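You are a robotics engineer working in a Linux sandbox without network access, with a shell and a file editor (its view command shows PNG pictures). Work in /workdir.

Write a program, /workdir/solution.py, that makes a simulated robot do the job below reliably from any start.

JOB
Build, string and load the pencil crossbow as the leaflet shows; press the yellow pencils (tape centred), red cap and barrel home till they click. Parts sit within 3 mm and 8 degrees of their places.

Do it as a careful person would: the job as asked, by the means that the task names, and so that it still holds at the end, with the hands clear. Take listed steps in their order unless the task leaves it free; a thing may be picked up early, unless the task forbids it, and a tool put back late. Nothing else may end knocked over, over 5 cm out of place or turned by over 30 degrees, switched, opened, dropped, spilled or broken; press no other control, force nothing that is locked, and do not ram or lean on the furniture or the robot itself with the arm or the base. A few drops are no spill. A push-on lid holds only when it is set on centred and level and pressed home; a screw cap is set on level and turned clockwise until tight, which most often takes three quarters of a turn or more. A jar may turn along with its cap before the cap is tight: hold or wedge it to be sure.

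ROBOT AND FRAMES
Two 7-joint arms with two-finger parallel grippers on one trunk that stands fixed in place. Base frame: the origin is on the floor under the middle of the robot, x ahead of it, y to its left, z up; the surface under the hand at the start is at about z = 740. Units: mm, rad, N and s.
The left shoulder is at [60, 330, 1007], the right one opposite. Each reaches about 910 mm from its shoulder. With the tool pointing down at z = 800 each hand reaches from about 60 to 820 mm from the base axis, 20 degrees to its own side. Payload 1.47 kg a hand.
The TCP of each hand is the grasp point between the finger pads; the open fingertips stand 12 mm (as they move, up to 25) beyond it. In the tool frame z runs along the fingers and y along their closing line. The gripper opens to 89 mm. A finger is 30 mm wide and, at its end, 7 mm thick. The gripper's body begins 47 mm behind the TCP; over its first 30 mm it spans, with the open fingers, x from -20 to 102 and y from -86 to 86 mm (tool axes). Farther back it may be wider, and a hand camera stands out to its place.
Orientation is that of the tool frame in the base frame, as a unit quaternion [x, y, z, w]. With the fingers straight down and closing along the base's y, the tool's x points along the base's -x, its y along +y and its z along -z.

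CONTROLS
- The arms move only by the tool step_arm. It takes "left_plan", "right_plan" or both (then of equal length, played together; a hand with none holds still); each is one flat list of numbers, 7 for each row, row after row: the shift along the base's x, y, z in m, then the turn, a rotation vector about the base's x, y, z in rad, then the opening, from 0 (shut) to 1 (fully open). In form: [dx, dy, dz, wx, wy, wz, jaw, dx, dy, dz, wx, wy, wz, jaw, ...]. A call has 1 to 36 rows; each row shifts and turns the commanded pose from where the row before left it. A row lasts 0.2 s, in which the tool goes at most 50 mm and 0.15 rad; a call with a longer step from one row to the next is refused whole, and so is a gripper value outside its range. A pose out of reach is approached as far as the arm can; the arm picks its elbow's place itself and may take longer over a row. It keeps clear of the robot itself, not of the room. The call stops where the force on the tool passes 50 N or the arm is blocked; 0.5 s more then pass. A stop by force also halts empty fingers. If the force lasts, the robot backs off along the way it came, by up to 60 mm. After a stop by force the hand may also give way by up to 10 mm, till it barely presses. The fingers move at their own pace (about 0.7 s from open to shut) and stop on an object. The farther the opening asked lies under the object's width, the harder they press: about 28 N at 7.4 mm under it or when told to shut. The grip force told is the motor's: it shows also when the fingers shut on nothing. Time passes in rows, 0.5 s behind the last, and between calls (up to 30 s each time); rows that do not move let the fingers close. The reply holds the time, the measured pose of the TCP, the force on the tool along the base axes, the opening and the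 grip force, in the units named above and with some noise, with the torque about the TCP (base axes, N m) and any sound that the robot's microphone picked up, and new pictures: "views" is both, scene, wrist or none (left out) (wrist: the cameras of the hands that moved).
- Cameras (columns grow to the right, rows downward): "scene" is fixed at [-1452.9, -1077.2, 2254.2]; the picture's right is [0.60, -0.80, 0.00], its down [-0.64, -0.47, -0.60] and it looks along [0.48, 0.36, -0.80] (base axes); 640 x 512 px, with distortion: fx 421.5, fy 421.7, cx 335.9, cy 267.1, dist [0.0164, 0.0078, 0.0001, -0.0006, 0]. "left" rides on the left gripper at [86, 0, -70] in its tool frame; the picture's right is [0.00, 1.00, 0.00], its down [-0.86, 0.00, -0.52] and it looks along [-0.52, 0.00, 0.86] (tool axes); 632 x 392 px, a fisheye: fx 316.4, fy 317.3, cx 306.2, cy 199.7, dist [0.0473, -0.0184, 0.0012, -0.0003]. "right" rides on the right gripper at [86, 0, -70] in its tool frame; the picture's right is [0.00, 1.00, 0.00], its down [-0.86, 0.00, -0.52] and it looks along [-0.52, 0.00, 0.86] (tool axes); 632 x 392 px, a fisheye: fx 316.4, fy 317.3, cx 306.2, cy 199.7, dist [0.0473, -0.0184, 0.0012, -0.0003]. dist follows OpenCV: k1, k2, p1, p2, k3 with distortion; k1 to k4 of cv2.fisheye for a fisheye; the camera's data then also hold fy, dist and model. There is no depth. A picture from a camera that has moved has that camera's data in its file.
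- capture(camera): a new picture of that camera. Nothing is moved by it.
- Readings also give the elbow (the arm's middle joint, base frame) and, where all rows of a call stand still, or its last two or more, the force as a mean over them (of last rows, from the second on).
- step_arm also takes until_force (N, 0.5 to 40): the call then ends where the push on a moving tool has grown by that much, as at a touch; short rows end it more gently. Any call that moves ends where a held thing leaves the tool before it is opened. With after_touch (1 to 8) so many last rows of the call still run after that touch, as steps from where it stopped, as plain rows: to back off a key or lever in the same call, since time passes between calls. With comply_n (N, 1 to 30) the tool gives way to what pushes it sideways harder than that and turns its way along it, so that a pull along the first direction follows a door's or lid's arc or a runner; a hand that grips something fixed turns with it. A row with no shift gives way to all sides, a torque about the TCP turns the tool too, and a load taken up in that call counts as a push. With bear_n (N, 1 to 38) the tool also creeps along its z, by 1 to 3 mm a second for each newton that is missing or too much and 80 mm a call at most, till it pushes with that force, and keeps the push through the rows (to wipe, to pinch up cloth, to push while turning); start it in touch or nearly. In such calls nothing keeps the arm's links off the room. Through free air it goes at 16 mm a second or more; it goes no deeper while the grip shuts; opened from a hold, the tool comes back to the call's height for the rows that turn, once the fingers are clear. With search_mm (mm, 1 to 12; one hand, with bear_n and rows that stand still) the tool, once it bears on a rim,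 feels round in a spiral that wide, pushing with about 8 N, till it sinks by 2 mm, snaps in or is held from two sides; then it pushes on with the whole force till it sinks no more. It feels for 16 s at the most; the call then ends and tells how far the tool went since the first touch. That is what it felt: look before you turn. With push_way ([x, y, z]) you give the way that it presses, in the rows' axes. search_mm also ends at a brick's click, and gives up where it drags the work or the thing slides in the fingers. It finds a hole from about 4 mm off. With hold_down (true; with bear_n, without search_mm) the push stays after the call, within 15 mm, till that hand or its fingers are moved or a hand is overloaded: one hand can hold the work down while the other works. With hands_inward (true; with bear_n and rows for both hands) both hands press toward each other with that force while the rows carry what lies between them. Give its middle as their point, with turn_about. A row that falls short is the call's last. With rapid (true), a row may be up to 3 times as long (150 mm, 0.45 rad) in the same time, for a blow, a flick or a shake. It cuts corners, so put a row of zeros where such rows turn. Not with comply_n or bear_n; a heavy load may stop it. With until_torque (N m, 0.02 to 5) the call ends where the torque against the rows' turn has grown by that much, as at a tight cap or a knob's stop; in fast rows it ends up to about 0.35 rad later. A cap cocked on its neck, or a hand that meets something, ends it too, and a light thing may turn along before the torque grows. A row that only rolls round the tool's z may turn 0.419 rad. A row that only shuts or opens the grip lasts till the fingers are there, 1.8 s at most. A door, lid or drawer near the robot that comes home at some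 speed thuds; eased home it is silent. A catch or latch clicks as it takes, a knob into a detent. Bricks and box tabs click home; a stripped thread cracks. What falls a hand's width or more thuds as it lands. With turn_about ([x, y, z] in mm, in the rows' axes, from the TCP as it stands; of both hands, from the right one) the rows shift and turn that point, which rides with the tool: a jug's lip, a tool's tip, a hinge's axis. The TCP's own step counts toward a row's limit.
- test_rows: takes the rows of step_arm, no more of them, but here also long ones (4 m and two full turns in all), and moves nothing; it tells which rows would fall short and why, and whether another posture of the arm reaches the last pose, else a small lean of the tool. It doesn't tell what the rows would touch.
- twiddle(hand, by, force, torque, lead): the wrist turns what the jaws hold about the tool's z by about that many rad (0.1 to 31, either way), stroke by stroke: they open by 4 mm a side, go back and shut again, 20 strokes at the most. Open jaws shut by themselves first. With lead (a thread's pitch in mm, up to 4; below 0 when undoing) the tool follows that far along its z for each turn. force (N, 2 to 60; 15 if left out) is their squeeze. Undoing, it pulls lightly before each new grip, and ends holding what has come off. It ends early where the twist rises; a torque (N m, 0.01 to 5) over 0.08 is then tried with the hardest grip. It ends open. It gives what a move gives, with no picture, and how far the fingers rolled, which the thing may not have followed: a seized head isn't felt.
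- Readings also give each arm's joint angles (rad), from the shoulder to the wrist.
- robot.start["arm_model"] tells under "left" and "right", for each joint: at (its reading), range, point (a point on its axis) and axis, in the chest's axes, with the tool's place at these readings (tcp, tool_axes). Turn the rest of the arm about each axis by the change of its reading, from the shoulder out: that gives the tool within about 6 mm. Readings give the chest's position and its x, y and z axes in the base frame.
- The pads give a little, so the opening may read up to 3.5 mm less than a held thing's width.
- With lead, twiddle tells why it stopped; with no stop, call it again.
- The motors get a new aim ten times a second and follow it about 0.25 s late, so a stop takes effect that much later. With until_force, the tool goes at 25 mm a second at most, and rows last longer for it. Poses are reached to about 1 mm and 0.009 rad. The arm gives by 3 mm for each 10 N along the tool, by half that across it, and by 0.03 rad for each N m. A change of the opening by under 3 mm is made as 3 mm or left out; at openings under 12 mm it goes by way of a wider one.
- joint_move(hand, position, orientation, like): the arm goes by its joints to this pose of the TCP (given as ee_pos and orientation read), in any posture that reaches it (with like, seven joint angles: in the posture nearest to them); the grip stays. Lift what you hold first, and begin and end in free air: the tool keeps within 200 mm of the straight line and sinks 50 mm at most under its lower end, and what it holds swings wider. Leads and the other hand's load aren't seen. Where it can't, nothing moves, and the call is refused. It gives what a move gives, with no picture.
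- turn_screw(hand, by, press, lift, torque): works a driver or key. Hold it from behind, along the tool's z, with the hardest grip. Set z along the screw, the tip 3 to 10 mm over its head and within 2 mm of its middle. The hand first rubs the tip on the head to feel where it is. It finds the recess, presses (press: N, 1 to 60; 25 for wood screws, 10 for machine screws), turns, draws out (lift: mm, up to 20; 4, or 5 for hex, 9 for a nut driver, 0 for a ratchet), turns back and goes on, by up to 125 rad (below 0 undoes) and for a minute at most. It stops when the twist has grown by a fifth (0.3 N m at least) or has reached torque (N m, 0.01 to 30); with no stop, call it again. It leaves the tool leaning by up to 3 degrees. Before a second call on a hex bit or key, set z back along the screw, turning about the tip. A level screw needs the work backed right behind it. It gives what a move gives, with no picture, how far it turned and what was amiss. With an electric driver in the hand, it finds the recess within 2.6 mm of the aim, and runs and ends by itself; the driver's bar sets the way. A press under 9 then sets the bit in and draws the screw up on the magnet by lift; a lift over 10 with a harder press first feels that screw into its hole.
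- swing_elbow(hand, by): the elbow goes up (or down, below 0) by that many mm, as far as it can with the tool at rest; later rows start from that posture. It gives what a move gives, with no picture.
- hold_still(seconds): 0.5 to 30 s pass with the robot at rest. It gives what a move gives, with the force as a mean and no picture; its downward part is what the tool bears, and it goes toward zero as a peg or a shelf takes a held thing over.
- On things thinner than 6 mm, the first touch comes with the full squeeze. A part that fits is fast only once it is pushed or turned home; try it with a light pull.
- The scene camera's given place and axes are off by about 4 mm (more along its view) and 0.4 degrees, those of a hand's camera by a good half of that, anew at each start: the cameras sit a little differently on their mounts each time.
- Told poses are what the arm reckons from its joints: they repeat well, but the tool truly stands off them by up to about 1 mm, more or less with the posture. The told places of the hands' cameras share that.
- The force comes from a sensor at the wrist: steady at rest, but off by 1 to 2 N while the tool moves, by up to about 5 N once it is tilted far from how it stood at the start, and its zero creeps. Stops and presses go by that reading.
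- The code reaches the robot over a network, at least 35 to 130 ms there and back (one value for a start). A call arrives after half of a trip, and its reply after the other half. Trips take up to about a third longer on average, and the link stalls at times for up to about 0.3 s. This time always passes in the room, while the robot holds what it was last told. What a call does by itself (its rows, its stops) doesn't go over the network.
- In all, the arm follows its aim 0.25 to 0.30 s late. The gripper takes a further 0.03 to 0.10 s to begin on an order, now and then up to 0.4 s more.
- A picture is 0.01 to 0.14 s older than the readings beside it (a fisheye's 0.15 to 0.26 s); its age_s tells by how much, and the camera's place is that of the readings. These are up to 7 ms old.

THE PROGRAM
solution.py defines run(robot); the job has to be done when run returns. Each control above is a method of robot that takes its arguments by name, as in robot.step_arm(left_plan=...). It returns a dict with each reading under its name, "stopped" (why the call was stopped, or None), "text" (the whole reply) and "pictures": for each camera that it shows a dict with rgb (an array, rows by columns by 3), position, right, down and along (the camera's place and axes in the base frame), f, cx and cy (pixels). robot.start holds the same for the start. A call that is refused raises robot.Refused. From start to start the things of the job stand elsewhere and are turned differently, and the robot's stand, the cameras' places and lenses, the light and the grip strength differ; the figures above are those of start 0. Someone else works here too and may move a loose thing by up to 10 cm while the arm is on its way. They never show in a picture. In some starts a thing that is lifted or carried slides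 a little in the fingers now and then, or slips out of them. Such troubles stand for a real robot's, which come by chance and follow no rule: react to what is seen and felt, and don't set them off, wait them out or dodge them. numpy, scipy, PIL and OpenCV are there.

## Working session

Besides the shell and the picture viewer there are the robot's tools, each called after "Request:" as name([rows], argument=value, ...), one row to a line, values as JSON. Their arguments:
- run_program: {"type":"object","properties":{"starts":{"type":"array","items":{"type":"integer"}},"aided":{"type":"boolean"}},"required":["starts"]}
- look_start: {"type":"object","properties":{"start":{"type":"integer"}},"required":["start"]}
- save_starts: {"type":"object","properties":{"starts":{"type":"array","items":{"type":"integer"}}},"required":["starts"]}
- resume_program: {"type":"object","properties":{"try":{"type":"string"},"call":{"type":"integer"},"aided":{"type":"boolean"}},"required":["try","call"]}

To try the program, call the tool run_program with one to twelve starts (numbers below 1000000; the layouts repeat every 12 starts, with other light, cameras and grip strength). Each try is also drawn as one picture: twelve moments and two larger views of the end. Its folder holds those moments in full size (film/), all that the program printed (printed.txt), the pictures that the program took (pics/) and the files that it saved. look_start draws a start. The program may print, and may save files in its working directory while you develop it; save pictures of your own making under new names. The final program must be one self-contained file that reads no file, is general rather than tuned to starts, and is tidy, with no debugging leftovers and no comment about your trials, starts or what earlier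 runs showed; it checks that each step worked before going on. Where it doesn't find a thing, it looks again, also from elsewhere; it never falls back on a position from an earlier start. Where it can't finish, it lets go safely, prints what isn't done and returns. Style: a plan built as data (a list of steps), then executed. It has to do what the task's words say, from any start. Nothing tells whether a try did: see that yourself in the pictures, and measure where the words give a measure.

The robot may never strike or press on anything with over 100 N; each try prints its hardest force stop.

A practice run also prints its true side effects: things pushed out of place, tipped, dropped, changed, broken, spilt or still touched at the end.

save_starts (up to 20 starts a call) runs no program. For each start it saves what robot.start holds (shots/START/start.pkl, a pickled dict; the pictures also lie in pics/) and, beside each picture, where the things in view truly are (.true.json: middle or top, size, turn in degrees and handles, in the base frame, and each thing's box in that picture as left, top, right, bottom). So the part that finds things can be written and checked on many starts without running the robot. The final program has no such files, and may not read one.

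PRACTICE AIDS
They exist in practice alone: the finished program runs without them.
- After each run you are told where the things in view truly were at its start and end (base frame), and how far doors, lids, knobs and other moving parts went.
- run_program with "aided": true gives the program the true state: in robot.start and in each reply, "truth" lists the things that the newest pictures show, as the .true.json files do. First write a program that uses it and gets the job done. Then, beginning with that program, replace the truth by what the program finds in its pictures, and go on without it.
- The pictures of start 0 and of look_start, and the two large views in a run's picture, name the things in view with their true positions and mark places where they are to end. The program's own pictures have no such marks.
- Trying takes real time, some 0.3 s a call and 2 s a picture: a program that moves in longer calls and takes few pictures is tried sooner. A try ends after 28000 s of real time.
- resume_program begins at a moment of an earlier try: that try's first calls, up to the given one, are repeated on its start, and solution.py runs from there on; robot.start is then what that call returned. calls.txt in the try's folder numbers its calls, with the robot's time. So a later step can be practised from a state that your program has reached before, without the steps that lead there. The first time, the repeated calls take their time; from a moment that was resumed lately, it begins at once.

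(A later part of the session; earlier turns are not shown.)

```bash
cd /workdir; cat src/c_fit.py
```

```text
# ---------------------------------------------------------------- cameras

class Mount:
    """Where a hand's camera sits, with the errors found by calibration."""

    # shift and turn on the hand, focal length, principal point, offset of the arm's reckoning
    SPREAD = np.array([2.5] * 3 + [0.005] * 3 + [0.004, 2.5, 2.5] + [0.6] * 3)

    def __init__(self, tool, picture):
        self.told = inverse(tool) @ camera_pose(picture)
        self.error = np.zeros(12)
        self.wood = np.array([0.03, -0.25])

    def place(self):
        return nudged(self.told, self.error[:6])

    def true_tool(self, reading):
        return shift(*self.error[9:]) @ reading

    def reading_for(self, tool):
        return shift(*-self.error[9:]) @ tool


def camera_pose(picture):
    axes = np.array([picture["right"], picture["down"], picture["along"]], float).T
    return pose(Rotation.from_matrix(axes).as_matrix(), picture["position"])


class View:
    """One picture of a hand camera."""

    SPREAD = np.array([0.35] * 3 + [0.0015] * 3)

    def __init__(self, hand, mount, picture, tcp, opening):
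        self.hand, self.mount, self.opening = hand, mount, opening
        self.rgb = np.ascontiguousarray(picture["rgb"])
        self.size = np.array(self.rgb.shape[1::-1])
        self.focal = np.array([picture["f"], picture["fy"]])
        self.middle = np.array([picture["cx"], picture["cy"]])
        self.dist = np.array(picture["dist"], float)
        self.reading = pose(camera_pose(picture)[:3, :3] @ mount.told[:3, :3].T, tcp)
        self.error = np.zeros(6)

    def tool(self):
        return nudged(self.mount.true_tool(self.reading), self.error)

    def camera(self):
        return self.tool() @ self.mount.place()

    def eye(self):
        return self.camera()[:3, 3]

    def bend(self, theta):
        t, k = theta * theta, self.dist
        return 1 + t * (k[0] + t * (k[1] + t * (k[2] + t * k[3])))

    def project(self, points):
        q = apply(inverse(self.camera()), points)
        r = np.maximum(np.hypot(q[..., 0], q[..., 1]), 1e-9)
        theta = np.arctan2(r, q[..., 2])
        lens = self.mount.error[6:9]
        scale = theta * self.bend(np.minimum(theta, 1.4)) / r * (1 + lens[0])
        return self.middle + lens[1:] + self.focal * q[..., :2] * scale[..., None]

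    def rays(self, pixels):
        lens = self.mount.error[6:9]
        xy = (np.asarray(pixels, float) - self.middle - lens[1:]) / self.focal / (1 + lens[0])
        d = np.maximum(np.linalg.norm(xy, axis=-1), 1e-9)
        theta = d
        for _ in range(5):
            theta = d / self.bend(theta)
        q = np.concatenate([xy * (np.sin(theta) / d)[..., None], np.cos(theta)[..., None]], -1)
        return q @ self.camera()[:3, :3].T

    def at_height(self, pixels, z):
        d, eye = self.rays(pixels), self.eye()
        return eye + d * ((z - eye[2]) / np.minimum(d[..., 2], -1e-3))[..., None]

    def inside(self, pixels, margin=4):
        near_middle = np.linalg.norm((pixels - self.middle) / self.focal, axis=-1) < 1.08
        return ((pixels > margin) & (pixels < self.size - 1 - margin)).all(-1) & near_middle


@functools.lru_cache(10)
def smooth(view):
    """The picture with its grain evened out, and nearer to linear in the light."""
    return cv2.GaussianBlur(255 * (view.rgb.astype(np.float32) / 255) ** 1.6, (0, 0), 0.7)


def gradient(image):
    return [cv2.Sobel(image, -1, *order, scale=0.125) for order in ((1, 0), (0, 1))]


def sample(image, pixels):
    m = np.asarray(pixels, np.float32)
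    flat = m.reshape(-1, 2)
    count = len(flat)
    flat = np.resize(flat, (-(-max(count, 1) // 256), 256, 2)) if count else np.zeros((1, 256, 2), np.float32)
    out = cv2.remap(image, flat, None, cv2.INTER_LINEAR, borderMode=cv2.BORDER_REPLICATE)
    return out.reshape((-1,) + image.shape[2:])[:count].reshape(m.shape[:-1] + image.shape[2:])


# ---------------------------------------------------------------- fitting models to edges

LOOSE = np.array([30.0] * 3 + [0.5] * 3)
BLUR_SPREAD = 0.25  # pixels by which blur and shading may swell or shrink an outline


class Body:
    """A shape at a pose: in the base frame, or in a tool's frame where a hand is named.

    spread says how far a fit may move it, in its own axes; None leaves it where it is.
    """

    def __init__(self, shape, T, spread=None, hand=None, colour=None):
        self.shape, self.T, self.hand, self.colour = shape, T, hand, colour
        self.spread = None if spread is None else np.array(spread, float)
        self.score = self.support = self.swell = self.agreement = self.merit = 0.0

    def middle(self):
        return apply(self.T, self.shape.centre)

    def heights(self):
        z = self.shape.corners @ self.T[2, :3] + self.T[2, 3]
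        return z.min(), z.max()

    def seen_at(self, view):
        if self.hand is None:
            return self.T
        return view.tool() @ self.T if self.hand == view.hand else None


def in_line(eye, a, size_a, b, size_b):
    """Whether two balls may overlap as seen from the eye."""
    widths = [np.degrees(np.arcsin(size / d)) if size < d else 180
              for size, d in ((size_a, np.linalg.norm(a - eye)), (size_b, np.linalg.norm(b - eye)))]
    return angle(a - eye, b - eye) < sum(widths)


def visible_edges(view, body, others, most=None):
    """Indices of the body's edge samples that the view shows, and which of them lie on its outline."""
    T, s, eye = body.seen_at(view), body.shape, view.eye()
    local = apply(inverse(T), eye)
    to_eye = unit(local - s.points)
    f1, f2 = (to_eye * s.n1).sum(1), (to_eye * s.n2).sum(1)
    outline = (f1 * f2 < 0) & ~s.hollow
    index = np.flatnonzero((outline | s.sharp & (np.maximum(f1, f2) > 0)) & view.inside(view.project(apply(T, s.points))))
    index = index[::1 + len(index) // (most or 9999)]
    index = index[~s.hides(s.points[index], local)]
    for other in others:
        O = None if other is body else other.seen_at(view)
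        if O is not None and len(index) and in_line(eye, apply(T, s.centre), s.radius, apply(O, other.shape.centre), other.shape.radius):
            back = inverse(O)
            index = index[~other.shape.hides(apply(back @ T, s.points[index]), apply(back, eye))]
    return index, outline[index]


def find_edges(view, pixels, normals, reach, likeness=None, outward=None):
    """Looks across each expected edge. Gives the offset of the edge found, and how much it counts."""
    steps = np.arange(-reach - 1, reach + 1.01, 0.5)
    line = pixels[:, None] + normals[:, None] * steps[:, None]
    side = np.c_[-normals[:, 1], normals[:, 0]][:, None]
    profile = sum(sample(smooth(view), line + k * side) for k in (-1.5, 0, 1.5)) / 3
    slope = np.linalg.norm(profile[:, 2:] - profile[:, :-2], axis=2)
    contrast = 0.65 * slope / (profile[:, 1:-1].mean(2) + 20)
    peak = (slope[:, 1:-1] >= slope[:, 2:]) & (slope[:, 1:-1] >= slope[:, :-2])
    worth = peak * np.sqrt(contrast[:, 1:-1]) * np.exp(-0.5 * (steps[2:-2] / (0.7 * reach)) ** 2)
    if likeness is not None:
        out = (normals * outward[:, None] * 2.0)[:, None]
        within, beyond = sample(likeness, line[:, 2:-2] - out), sample(likeness, line[:, 2:-2] + out)
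        agrees = np.where(outward[:, None] != 0, 0.15 + 0.5 * within + np.clip(within - beyond, 0, 1), 0.3 + within)
        worth = worth * agrees
    row, j = np.arange(len(pixels)), worth.argmax(1) + 1
    a, b, c = slope[row, j - 1], slope[row, j], slope[row, j + 1]
    offset = steps[j + 1] + 0.5 * np.clip(0.5 * (a - c) / np.minimum(a - 2 * b + c, -1e-6), -1, 1)
    return offset, np.clip((contrast[row, j] - 0.015) / 0.05, 0, 1) * (worth.max(1) > 0)


def expected_edges(view, body, others, most=None):
    """The body's edge samples in the picture: indices, pixels, normals, outward sides, and shares of a full sample."""
    index, outline = visible_edges(view, body, others, most)
    T, s = body.seen_at(view), body.shape
    points = s.points[index]
    pixels, along, out = view.project(apply(T, [points, points + 0.1 * s.along[index], points + 0.1 * (s.n1 + s.n2)[index]]))
    along = along - pixels
    normals = unit(np.c_[-along[:, 1], along[:, 0]])
    outward = np.sign(((out - pixels) * normals).sum(1)) * outline
    share = np.linalg.norm(along, axis=1) / (0.1 * view.focal[0]) * np.linalg.norm(apply(T, points) - view.eye(), axis=1)
    return index, pixels, normals, outward, np.clip(share, 0, 1)


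def measure(view, body, others, reach):
    """As expected_edges, but with the pixels at which edges were found, and with their weights."""
    index, pixels, normals, outward, share = expected_edges(view, body, others)
    if not len(index):
        return None
    likeness = colour_map(view, body.colour) if body.colour in SOLID else None
    offset, weight = find_edges(view, pixels, normals, reach, likeness, outward)
    return index, pixels + normals * offset[:, None], normals, outward, weight, share


@functools.lru_cache(6)
def edge_field(view, colour, blur):
    """Blurred edge strength by doubled direction, and the gradient of the colour's likeness."""
    level = smooth(view).mean(2, keepdims=True) + 20
    gx, gy = (slope / level for slope in gradient(smooth(view)))
    doubled = np.dstack([(gx * gx - gy * gy).sum(2), 2 * (gx * gy).sum(2)])
    power = np.linalg.norm(doubled, axis=2, keepdims=True)
    like = colour_map(view, colour) if colour in SOLID else np.zeros(view.rgb.shape[:2], np.float32)
    field = np.dstack([doubled / (power + 0.05 ** 2), *gradient(4 * like)])
    return cv2.GaussianBlur(field, (0, 0), blur) * (blur / 1.5)


def align(body, views, shifts, screens=(), most=120, blur=1.5):
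    """Moves the body by that one of the shifts (outer axes) with which its edges agree best. Gives the agreement."""
    votes, total = np.zeros(len(shifts)), 1e-6
    for view in views:
        index, pixels, n, outward, share = expected_edges(view, body, list(screens) + own_fingers(view, [body]), most)
        share = share * body.shape.emphasis[index]
        centre = apply(body.seen_at(view), body.shape.centre)
        moves = shifts if body.hand is None else shifts @ view.tool()[:3, :3].T
        field = sample(edge_field(view, body.colour, blur), pixels + (view.project(centre + moves) - view.project(centre))[:, None])
        wanted = np.c_[n[:, 0] ** 2 - n[:, 1] ** 2, 2 * n[:, 0] * n[:, 1], -n * outward[:, None]] * share[:, None]
        votes += field.reshape(len(shifts), -1) @ wanted.ravel()
        total += share.sum()
    votes = votes / total - 0.001 * np.linalg.norm(shifts, axis=1)
    body.T = shift(*shifts[votes.argmax()]) @ body.T
    return votes.max()


def agreement(body, views, screens=(), blur=0.8):
    return align(body, views, np.zeros((1, 3)), screens, None, blur)


def sweep(body, views, reach, screens=(), step=1.0):
    """Moves the body along its own x to where its edges agree best."""
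    def vote(offset):
        return agreement(Body(body.shape, body.T @ shift(offset), None, body.hand, body.colour), views, screens, 1.5) - 0.001 * abs(offset)

    body.T = body.T @ shift(max(grid(reach, step=step)[:, 0], key=vote))
    return body


def grid(*spans, step=1.0):
    return np.array(list(itertools.product(*[step * np.arange(-round(s / step), round(s / step) + 1) for s in spans])))


def own_fingers(view, bodies):
    """The fingers of the view's hand as a screen, unless they are among the bodies."""
    shape = fingers(view.opening)
    return [] if any(b.shape is shape and b.hand == view.hand for b in bodies) else [Body(shape, np.eye(4), hand=view.hand)]


def fit(bodies, views, reaches=(6, 4, 2.5, 1.5), screens=(), calibrate=False, settle=True):
    """Moves the bodies, and the views a little, until the models lie on the pictures' edges.

    screens are bodies that only hide things. Each body's score is the share of its edges that were found.
    """
    slots, spreads = {}, []
    mounts = list({id(v.mount): v.mount for v in views}.values()) if calibrate else []
    movers = [b for b in bodies if b.spread is not None]
    for thing in movers + (list(views) if settle else []) + mounts:
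        slots[id(thing)] = len(spreads)
        spreads += list(thing.spread) + [BLUR_SPREAD] if isinstance(thing, Body) else list(thing.SPREAD)
    prior = 1 / np.array(spreads) ** 2
    starts = {id(b): b.T for b in movers}
    everything = list(bodies) + list(screens)
    for reach in reaches:
        found = []
        for view in views:
            others = everything + own_fingers(view, bodies)
            found += [(view, b, measure(view, b, others, reach)) for b in bodies if b.seen_at(view) is not None]
        found = [f for f in found if f[2] is not None]
        for tolerance in (max(0.6, reach / 2), max(0.5, reach / 4)):
            state = np.zeros(len(prior))
            for b in movers:
                state[slots[id(b)]:][:7] = np.r_[twist_between(np.eye(4), inverse(starts[id(b)]) @ b.T), b.swell]
            for thing in (list(views) if settle else []) + mounts:
                state[slots[id(thing)]:][:len(thing.error)] = thing.error
            H, g = np.diag(prior), prior * state
            tally = {id(b): np.array([0.0, 1e-6]) for b in bodies}
            for view, body, (index, pixels, normals, outward, weight, share) in found:
                residual, columns, J = linearise(view, body, index, pixels, normals, outward, slots)
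                w = weight * share / (1 + (residual / tolerance) ** 2) ** 2
                H[np.ix_(columns, columns)] += J.T @ (J * w[:, None])
                g[columns] += J.T @ (residual * w)
                tally[id(body)] += (weight * share * np.exp(-0.5 * (residual / 0.7) ** 2)).sum(), share.sum()
            step = -np.linalg.solve(H, g)
            for b in movers:
                b.T = b.T @ nudged(np.eye(4), step[slots[id(b)]:][:6])
                b.swell += step[slots[id(b)] + 6]
            for thing in (list(views) if settle else []) + mounts:
                thing.error = thing.error + step[slots[id(thing)]:][:len(thing.error)]
    for b in bodies:
        b.score, b.support = tally[id(b)][0] / tally[id(b)][1], tally[id(b)][1]
    return bodies[0]


def linearise(view, body, index, pixels, normals, outward, slots):
    """Residuals in pixels, and their derivatives by the unknowns that have a slot."""
    T, tool = body.seen_at(view), view.tool()
    X = apply(T, body.shape.points[index])
    probe = view.project(X + 0.01 * np.vstack([np.zeros(3), np.eye(3)])[:, None])
    residual = ((probe[0] - pixels) * normals).sum(1) + body.swell * outward
    g = ((probe[1:] - probe[0]) * normals).sum(2).T / 0.01
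    free = float(body.hand is None)
    columns, blocks = [], [np.zeros((len(X), 0))]

    def add(thing, *parts):
        if id(thing) in slots:
            blocks.extend(parts)
            columns.extend(slots[id(thing)] + np.arange(sum(p.shape[1] for p in parts)))

    add(body, g @ T[:3, :3], np.cross(X - T[:3, 3], g) @ T[:3, :3], outward[:, None])
    add(view, -g * free, -np.cross(X - tool[:3, 3], g) * free)
    add(view.mount, -g @ tool[:3, :3], -np.cross(X - view.eye(), g) @ tool[:3, :3],
        ((probe[0] - view.middle) * normals).sum(1, keepdims=True), normals, -g * free)
    return residual, np.array(columns, int), np.hstack(blocks)


def calibrate(jig, views):
    """Finds the errors of the cameras, and the jig's pose, from pictures of the jig and the open fingers."""
    for view in views:
        alone = Body(jig.shape, jig.T, (8, 8, 8, 0.02, 0.02, 0.02))
        align(alone, [view], grid(14, 14, 0), most=400)
        fit([alone], [view], (6, 5, 4, 3, 2), settle=False)
        view.error = twist_between(view.mount.true_tool(view.reading), jig.T @ inverse(alone.T) @ view.tool())
    fit([jig], views, (2, 2, 2), calibrate=True)
    hands = [Body(fingers(v.opening), np.eye(4), hand=v.hand) for v in {v.hand: v for v in views}.values()]
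    return fit([jig] + hands, views, (6, 4, 3, 2, 1.5), calibrate=True)
```

```bash
cd /workdir; cat src/d_find.py
```

```text
# ---------------------------------------------------------------- colours

# Colours are logs of red and blue over green, counted from those of the wooden boards.
HUES = {"green": (-0.73, -0.31), "blue": (-0.57, 0.76), "orange": (0.43, -0.57), "pink": (0.32, 0.25),
        "yellow": (0.08, -0.68), "red": (0.84, 0.11)}
SOLID = (*HUES, "black")
BROWN, GREY, BLACK = (0.19, -0.12), (-0.11, 0.14), (-0.115, 0.195)


@functools.lru_cache(8)
def chroma(view):
    """Each pixel's colour, as two logs of ratios, and the log of its brightness."""
    logs = np.log(cv2.GaussianBlur(view.rgb.astype(np.float32), (0, 0), 0.8) + 4)
    return np.dstack([logs[..., 0] - logs[..., 1], logs[..., 2] - logs[..., 1], logs.mean(2)])


def learn_wood(views):
    """Finds the colour that the boards have in the pictures of one camera."""
    pixels = np.vstack([chroma(v)[::3, ::3].reshape(-1, 3) for v in views])
    pixels, mount = pixels[pixels[:, 2] > np.percentile(pixels[:, 2], 60), :2], views[0].mount
    for width in (0.07, 0.06, 0.05, 0.04, 0.03, 0.03, 0.03):
        weight = np.exp(-0.5 * (((pixels - mount.wood) / width) ** 2).sum(1))
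        mount.wood = weight @ pixels / weight.sum()


def ramp(x, low, high):
    return np.clip((x - low) / (high - low), 0, 1)


@functools.lru_cache(8)
def relief(view):
    """How much brighter each pixel is than those around it, with boards and table brought to one level."""
    blueness = np.clip((chroma(view)[..., :2] - view.mount.wood) @ unit(GREY) / np.linalg.norm(GREY), 0, 1.3)
    level = chroma(view)[..., 2] + 0.24 * cv2.GaussianBlur(blueness, (0, 0), 1.0)
    around = cv2.medianBlur(np.clip(80 * (level - 2.8), 0, 255).astype(np.uint8), 81) / 80 + 2.806
    return (level - around).astype(np.float32)


@functools.lru_cache(24)
def colour_map(view, colour):
    """How much each pixel looks like the colour, from 0 to 1."""
    tint, light = chroma(view)[..., :2] - np.float32(view.mount.wood), chroma(view)[..., 2]
    if colour in HUES:
        size, way = np.linalg.norm(HUES[colour]), unit(HUES[colour])
        along, across = tint @ way, tint @ [-way[1], way[0]]
        like = ramp(along / size, 0.3, 0.6) * np.exp(-(across / (0.06 + 0.25 * np.abs(along))) ** 2)
    elif colour == "wood":
        like = np.exp(-0.5 * (tint ** 2).sum(2) / 0.055 ** 2)
    elif colour == "brown":
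        like = np.exp(-0.5 * ((tint - BROWN) ** 2).sum(2) / 0.09 ** 2) * ramp(-relief(view), 0, 0.2)
    elif colour == "black":
        dark = ramp(np.percentile(light, 90) - light, 0.7, 1.15) * ramp(np.linalg.norm(tint - BLACK, axis=2), 0.21, 0.12)
        like = cv2.morphologyEx(np.float32(dark), cv2.MORPH_CLOSE, cv2.getStructuringElement(cv2.MORPH_ELLIPSE, (7, 7)))
    elif colour == "rough":
        slope = np.sqrt(np.square(gradient(chroma(view) * np.float32([1.5, 1.5, 1]))).sum((0, 3)))
        vivid = cv2.dilate(ramp(np.linalg.norm(tint - [-0.05, 0.05], axis=2), 0.2, 0.35), np.ones((7, 7)))
        like = ramp(slope, 0.018, 0.04) * (1 - vivid)
    elif colour == "print":
        fine = light - cv2.GaussianBlur(light, (0, 0), 3)
        like = ramp(cv2.GaussianBlur(np.abs(fine), (0, 0), 4), 0.015, 0.04)
    else:
        stands_out = np.maximum(ramp(relief(view), 0.05, 0.15), 0.6 * ramp(-relief(view), 0.12, 0.3))
        like = stands_out * ramp(np.linalg.norm(tint - [-0.06, 0.06], axis=2), 0.14, 0.08)
    return like.astype(np.float32)


def outline_mask(view, pieces, T, margin):
    """1 in the picture where convex pieces stand, and for a margin of pixels around them."""
    mask = np.zeros(view.rgb.shape[:2], np.uint8)
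    for piece in pieces:
        pixels = view.project(apply(T, ((piece[:, None] + piece) / 2).reshape(-1, 3)))
        cv2.fillConvexPoly(mask, cv2.convexHull(np.clip(pixels, -2000, 2000).round().astype(np.int32)), 1)
    return cv2.dilate(mask, np.ones((2 * margin + 1,) * 2))


@functools.lru_cache(8)
def finger_mask(view):
    """1 where the hand stands in its camera's way."""
    outline = zip(view.opening / 2 + np.array([0, 12, 0, 45]), fingertip(view.opening) - np.array([0, 0, 60, 60]))
    pieces = mirrored([np.array([[x, y, z] for y, z in outline for x in (-18, 18)])], 1)
    return outline_mask(view, pieces, view.tool(), 4)


def shows(view, point, margin=15):
    pixel = view.project(point)
    return bool(view.inside(pixel, margin)) and not sample(finger_mask(view), pixel)


# ---------------------------------------------------------------- searching the table

CELL = 3.0
BOARDS = ("jig", "rack", "tray")
AREA = (185, 960, -560, 700)


def unexplained(view, colour, known):
    """A colour's likeness, less what known bodies account for. Of a board, these are its edges and its rests."""
    mask = np.zeros(view.rgb.shape[:2], np.uint8)
    for body in [body for body in known if body.seen_at(view) is not None]:
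        board = body.kind in BOARDS
        if colour != "black" or body.kind != "rack":
            mask |= outline_mask(view, body.shape.pieces[board:], body.seen_at(view), 4)
        if board:
            slab = body.shape.pieces[0]
            for a, b, _, _ in faces_and_edges(slab)[1]:
                line = view.project(apply(body.T, np.linspace(slab[a], slab[b], 16)))
                cv2.polylines(mask, [np.clip(line, -2000, 2000).round().astype(np.int32)], False, 1, 6)
    return cv2.GaussianBlur(colour_map(view, colour) * (1 - np.float32(0.8) * mask), (0, 0), 2 if colour == "rough" else 0.3)


def atlas(views, colour, height, area, known):
    """A colour's likeness on a level plane over the table, as a mean over the views."""
    x, y = np.meshgrid(np.arange(*area[:2], CELL), np.arange(*area[2:], CELL), indexing="ij")
    points = np.dstack([x, y, np.full(x.shape, TABLE + height)])
    total, weights = np.zeros(x.shape), np.full(x.shape, 1e-3)
    for view in views:
        pixels = view.project(points)
        weight = view.inside(pixels) * (1 - sample(finger_mask(view), pixels)) * unit(view.eye() - points)[..., 2] ** 3
        total += weight * sample(unexplained(view, colour, known), pixels)
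        weights += weight
    return (total / weights).astype(np.float32)


def match(views, probes, yaws, area=AREA, count=4, spacing=20.0, known=()):
    """The places and yaws on the table at which a pattern fits best, as (score, pose).

    Each probe is a colour, a height, points (x, y) and a weight: below 0 where the colour should be lacking.
    """
    margin = int(max(np.linalg.norm(p[2], axis=1).max() for p in probes) / CELL) + 2
    maps = {}
    for colour, height, _, _ in probes:
        if (colour, height) not in maps:
            maps[colour, height] = atlas(views, colour, height, np.add(area, CELL * margin * np.array([-1, 1, -1, 1])), known)
    rows, columns = np.array(next(iter(maps.values())).shape) - 2 * margin
    best, best_yaw = np.full((rows, columns), -9, np.float32), np.zeros((rows, columns))
    for yaw in yaws:
        score = np.zeros_like(best)
        for colour, height, points, weight in probes:
            part = np.zeros_like(best)
            for i, j in margin + np.round(np.array(points) @ turn(EZ, yaw)[:2, :2].T / CELL).astype(int):
                part += maps[colour, height][i:i + rows, j:j + columns]
            score += part * (weight / len(points))
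        best_yaw[score > best] = yaw
        best = np.maximum(best, score)
    found = []
    for _ in range(count):
        i, j = np.unravel_index(best.argmax(), best.shape)
        found.append((float(best[i, j]), shift(area[0] + CELL * i, area[2] + CELL * j, TABLE) @ turn(EZ, best_yaw[i, j])))
        cv2.circle(best, (int(j), int(i)), int(spacing / CELL), -9, -1)
    return found


def rim(x0, x1, y0, y1, inset, count=8):
    corners = np.array([(x0 + inset, y0 + inset), (x1 - inset, y0 + inset), (x1 - inset, y1 - inset), (x0 + inset, y1 - inset)])
    return np.vstack([np.linspace(a, b, count, endpoint=False) for a, b in zip(corners, np.roll(corners, -1, 0))])


def wooden(height, *limits):
    return [("wood", height, rim(*limits, 6), 1), ("wood", height, rim(*limits, -9), -1)]


def lattice(xs, ys):
    return np.array(list(itertools.product(xs, ys)), float)


PATTERNS = {
    "jig": wooden(26, -165, 75, -87.5, 87.5) + [
        ("brown", 58, [(32, 0), (48, 0), (-14, 0), (0, 14), (0, -14), (0, 34), (0, -34), (-86, 6), (-86, -6)], 1)],
    "rack": wooden(BOARD, -110, 110, -150, 150) + [
        ("brown", 19, [(x + s * 6, y) for x, y, _, _ in RACK_RESTS for s in (-1, 1)], 1),
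        ("green", 25, lattice([0, 40], [-60, 10, 80]), 0.4), ("yellow", 25, lattice([-80, -40], [-60, -15, 35, 80]), 0.4)],
    "tray": wooden(BOARD, -110, 110, -150, 150) + [("brown", 19, [r[:2] for r in TRAY_RESTS], 0.3)],
    "leaflet": [("print", z, lattice([z * 147 / 264], np.linspace(-190, 190, 12)), 0.33) for z in (0, 50, 110)] + [
        ("print", z, lattice([z * 147 / 264], [-235, 235]), -0.1) for z in (0, 50, 110)] + [
        ("print", 0, lattice([-16, -24], np.linspace(-190, 190, 12)), -0.7)],
}


ON_TABLE = (30, 30, 0.01, 1e-4, 1e-4, 0.2)
LEVEL = (30, 30, 30, 1e-4, 1e-4, 0.5)
ON_AXIS = (30, 30, 30, 1e-3, 0.1, 0.1)
COLOURS = {"saddle": "blue", "cap": "red", "tip": "orange", "yellow": "yellow", "green": "green", "barrel": "black",
           "band": "rough", "peg": "rough", "dart": "pale"}
RODS = ("yellow", "green", "barrel", "dart")
LEAST_SCORE = collections.defaultdict(lambda: 0.45, peg=0.33, dart=0.4, barrel=0.5)
LEAST_MERIT = collections.defaultdict(lambda: 1.3, peg=1.1, dart=1.4)


class Part(Body):
    """A body of a known kind."""

    def __init__(self, kind, T, spread=None, hand=None):
        super().__init__(SHAPES[kind], T, spread, hand, COLOURS.get(kind))
        self.kind, self.plausible = kind, True

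    def spot(self):
        return self.T @ shift(*anchor(self.kind))

    def convincing(self):
        return self.plausible and self.score > LEAST_SCORE[self.kind]


def anchor(kind):
    """The point of a part at which its pattern is sighted."""
    return SHAPES[kind].centre if kind in ("peg", "dart") else SHAPES[kind].weight_centre


def ring(radius, count=12):
    return radius * np.array([[np.cos(a), np.sin(a)] for a in 2 * np.pi * np.arange(count) / count])


def part_pattern(kind, z):
    """The probes for a part whose middle is at a height, and the yaws to try."""
    colour = COLOURS[kind]
    if kind == "peg":
        return [(colour, z, lattice(range(-33, 34, 6), [-6, 0, 6]), 1), (colour, z, rim(-54, 54, -28, 28, 0, 5), -0.5)], range(0, 180, 10)
    if kind not in RODS:
        inner, outer = {"saddle": (9, 28), "cap": (11, 48), "tip": (6, 36), "band": (10, 26)}[kind]
        return [(colour, z, np.vstack([ring(inner, 8), ring(inner / 2, 4)]), 1), (colour, z, ring(outer), -1)], [0]
    half = {"yellow": 84, "green": 84, "barrel": 37, "dart": 32}[kind]
    along = np.linspace(-half, half, 15)
    probes = [(colour, z, lattice(along[np.abs(along) > 15] if kind == "yellow" else along, [0]), 1),
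              (colour, z, lattice(along, [-10, 10]), -1)]
    if kind == "dart":
        return probes + [("pink", z, lattice([36, 40, 44], [-2, 2]), 1.5)], range(0, 360, 3)
    return probes + [(colour, z, lattice([-half - 12, half + 12], [0]), -0.3)], np.arange(0, 180, 3 if half < 50 else 1.5)


@functools.lru_cache(None)
def resting_attitudes(kind):
    """The ways in which a part can lie on a level top."""
    shape = SHAPES[kind]
    hull, ups = ConvexHull(shape.corners), []
    for corners, plane in zip(shape.corners[hull.simplices], hull.equations):
        foot = shape.weight_centre - (plane[:3] @ shape.weight_centre + plane[3]) * plane[:3]
        if (np.linalg.lstsq(np.vstack([corners.T, np.ones(3)]), np.r_[foot, 1], rcond=None)[0] > -0.02).all():
            ups += [-plane[:3]] * all(angle(-plane[:3], S[:3, :3] @ up) > 10 for up in ups for S in SYMMETRIES[kind])
    return [pose(Rotation.align_vectors([EZ], [up])[0].as_matrix()) for up in ups]


def attitudes(kind, spot, thorough):
    """Orientations from which to look for a part."""
    if kind in RODS:
        slopes = (0, 5, -5, 10, -10, 16, -16, 24, -24) if thorough else (0,)
        return [turn(EZ, heading(spot[:3, 0]) + yaw) @ turn(EY, slope) for yaw in (0, -2, 2) for slope in slopes]
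    span = {"saddle": 90, "band": 180}.get(kind, 360)
    resting = [turn(EZ, yaw) @ R for R in resting_attitudes(kind) for yaw in range(0, span if R[2, 2] > 0.9 else 360, 12)]
    leaning = [turn(EZ, yaw + way) @ turn(EX, 20) @ turn(EZ, -way) for yaw in range(0, span, 12) for way in range(0, 360, 60)]
    any_way = [pose(R) for R in Rotation.random(900 * (kind == "tip"), random_state=1).as_matrix()]
    return resting + (leaning + any_way) * thorough


def gap(a, b, limit):
    """How far apart two bodies are, up to a limit; below 0 where they overlap."""
    if np.linalg.norm(a.middle() - b.middle()) < a.shape.radius + b.shape.radius + limit:
        for one, other in ((a, b), (b, a)):
            points = apply(inverse(other.T) @ one.T, one.shape.skin)
            points = points[(np.abs(points - other.shape.centre) < other.shape.half + limit).all(1)]
            if len(points):
                limit = min(limit, -other.shape.depth(points).max())
    return limit


def clearance(body, others, limit):
    """How far a body is from the table and from other bodies, up to a limit."""
    low = body.heights()[0]
    limit = min(limit, low - TABLE)
    for other in others:
        if other.heights()[1] > low - limit:
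            limit = gap(body, other, limit)
    return limit


def colour_cover(part, view):
    """How well a part's outline and the patch of its colour cover each other, from 0 to 1."""
    mask, like = outline_mask(view, part.shape.pieces, part.T, 0), colour_map(view, part.colour)
    margin = (4 if part.kind in RODS else 12) * view.focal[0] / np.linalg.norm(view.eye() - part.middle())
    seen = outline_mask(view, part.shape.pieces, part.T, min(int(margin), 40)) * (1 - finger_mask(view))
    return (like * mask * seen).sum() / ((np.maximum(like, mask) * seen).sum() + 1)


def judge(part, views, screens):
    """Rates a fitted pose by its edges, by the colour that it covers and by whether the part could lie so."""
    free = clearance(part, screens, 15)
    sunk = max(-clearance(part, [body for body in screens if body.kind in BOARDS], 0) - 1.5 - (part.kind in RODS), 0)
    cover = np.mean([colour_cover(part, view) for view in views]) if part.colour in SOLID else 0.5
    part.agreement = agreement(part, views, screens)
    part.merit = part.score + part.agreement + cover - 0.16 * sunk - 0.04 * np.clip(-free - 2, 0, 4) - 0.02 * max(free - 2, 0)
    part.plausible = cover > 0.25 and free < 12
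    return part


def levelled(part):
    """The nearest pose in which a part stands upright, if there is one within 25 degrees."""
    up = max((part.T[:3, :3] @ S[:3, 2] for S in SYMMETRIES[part.kind]), key=lambda up: up[2])
    if part.kind in RODS or angle(up, EZ) > 25:
        return None
    return nudged(part.T, np.r_[0, 0, 0, unit(np.cross(up, EZ)) * np.radians(angle(up, EZ))])


def recognise(kind, spot, views, screens, thorough, hunch=None):
    """The best fitting pose of a part that was sighted at a spot. A hunch is one more pose to start from."""
    place, seeds, fits = spot[:3, 3], [], []
    scale = np.mean([v.focal[0] / np.linalg.norm(v.eye() - place) for v in views])
    shifts = grid(*{"peg": (14, 8, 8), "cap": (10, 6, 6)}.get(kind, (6, 6, 6)), step=2)

    def refine(T, spread=ON_AXIS if kind in RODS else LOOSE):
        part = Part(kind, T, spread)
        align(part, views, grid(3, 3, 3), screens)
        fits.append(judge(fit([part], views, (max(2.5 * scale, 3), 3, 2, 1.5), screens, settle=False), views, screens))

    def best():
        return max(fits, key=lambda part: part.merit)

    for R in attitudes(kind, spot, thorough):
        part = Part(kind, shift(*place) @ R @ shift(*-anchor(kind)))
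        moves = apply(R, shifts)
        moves[:, 2] = np.maximum(moves[:, 2], TABLE - 2 - part.heights()[0])
        seeds.append((align(part, views, moves, most=None if kind in RODS else 100, blur=max(1.5, round(1.2 * scale))), part.T))
    seeds = [T for _, T in sorted(seeds, key=lambda seed: -seed[0])]
    for T in seeds[:12 if thorough and kind not in RODS else 4] + [hunch] * (hunch is not None):
        refine(T)
    if kind == "tip":
        for T in [best().T @ turn(EZ, yaw) @ turn(EX, flip) for yaw in (0, 90, 180, 270) for flip in (0, 180)]:
            refine(T)
    if thorough and kind in RODS:
        refine(sweep(Part(kind, best().T), views, 18, screens).T)
    for degrees in (9, 5) if thorough else ():
        if best().score < LEAST_SCORE[kind] + 0.2:
            about, back = best().spot(), shift(*-anchor(kind))
            for axis, sign in itertools.product(np.eye(3)[kind in RODS:], (1, -1)):
                refine(about @ turn(axis, sign * degrees / (3 if kind in RODS else 1)) @ back)
    for part in sorted(fits, key=lambda part: -part.merit)[:3]:
        if levelled(part) is not None:
            refine(levelled(part), LEVEL)
            fits[-1].merit += 0.06 if part.colour == "rough" else 0.015
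    return best()


def sight(kind, views, area, known, heights, count=1):
    """The spots within an area that look most like a part, known bodies apart."""
    masks = [b for b in known if COLOURS[kind] in ("rough", "black") or b.kind not in BOARDS]
    masks += [Part("label", b.T) for b in masks if b.kind in ("rack", "tray")]
    matches = [(score, raised(T, z)) for z in heights for score, T in match(views, *part_pattern(kind, z), area, count, 32, masks)]
    spots = []
    for score, T in sorted(matches, key=lambda m: -m[0]):
        if score > 0.2 and all(np.linalg.norm((T - other)[:2, 3]) > 28 for other in spots):
            log("      sight", kind, round(score, 2), T[:3, 3])
            spots.append(T)
    return spots[:count]


def focused(spot, colour, views):
    """A spot moved along the line of sight to where the views agree best on a colour around it."""
    ray = np.mean([view.eye() for view in views], axis=0) - spot[:3, 3]
    moves = np.outer(np.arange(max(TABLE + 4 - spot[2, 3], -36), 37, 2), ray / ray[2])
    points = spot[:3, 3] + moves[:, None] + grid(24, 24, 0, step=3)
    like = np.array([sample(colour_map(view, colour), view.project(points)) for view in views])
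    return shift(*moves[(like.var(0).sum(1) / (like.mean(0).sum(1) + 1e-3)).argmin()]) @ spot


def identify(kind, spots, views, known, thorough, hunch=None):
    """The best fit of a part at any of the spots, or None where no view shows them."""
    fits = []
    for spot in spots:
        near = sorted((v for v in views if shows(v, spot[:3, 3])), key=lambda v: np.linalg.norm(v.eye() - spot[:3, 3]))[:3]
        if near:
            fits.append(recognise(kind, spot, near, known, thorough, hunch))
            if thorough and kind not in RODS and apart(fits[-1].spot(), spot)[0] > 5:
                fits.append(recognise(kind, fits[-1].spot(), near, known, thorough))
            log("      fit", kind, fits[-1].middle(), "tilt", round(angle(fits[-1].T[:3, 2], EZ)), np.array([fits[-1].score, fits[-1].agreement, fits[-1].merit]), fits[-1].plausible)
    return max(fits, key=lambda part: part.merit if thorough else part.agreement, default=None)


def find_furniture(kind, views, taken):
    """The jig, a board or the leaflet, in pictures of the whole table."""
    for _, T in match(views, PATTERNS[kind], range(-45, 46, 2) if kind == "leaflet" else range(0, 360, 3), spacing=60):
        body = Part(kind, T, ON_TABLE)
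        if all(np.linalg.norm(body.middle() - other.middle()) > 150 for other in taken):
            return fit([body], views, (12, 8, 5, 3) if kind == "jig" else (6, 4, 3, 2), taken, settle=False)
    raise Failure(f"the {kind} was not found")
```

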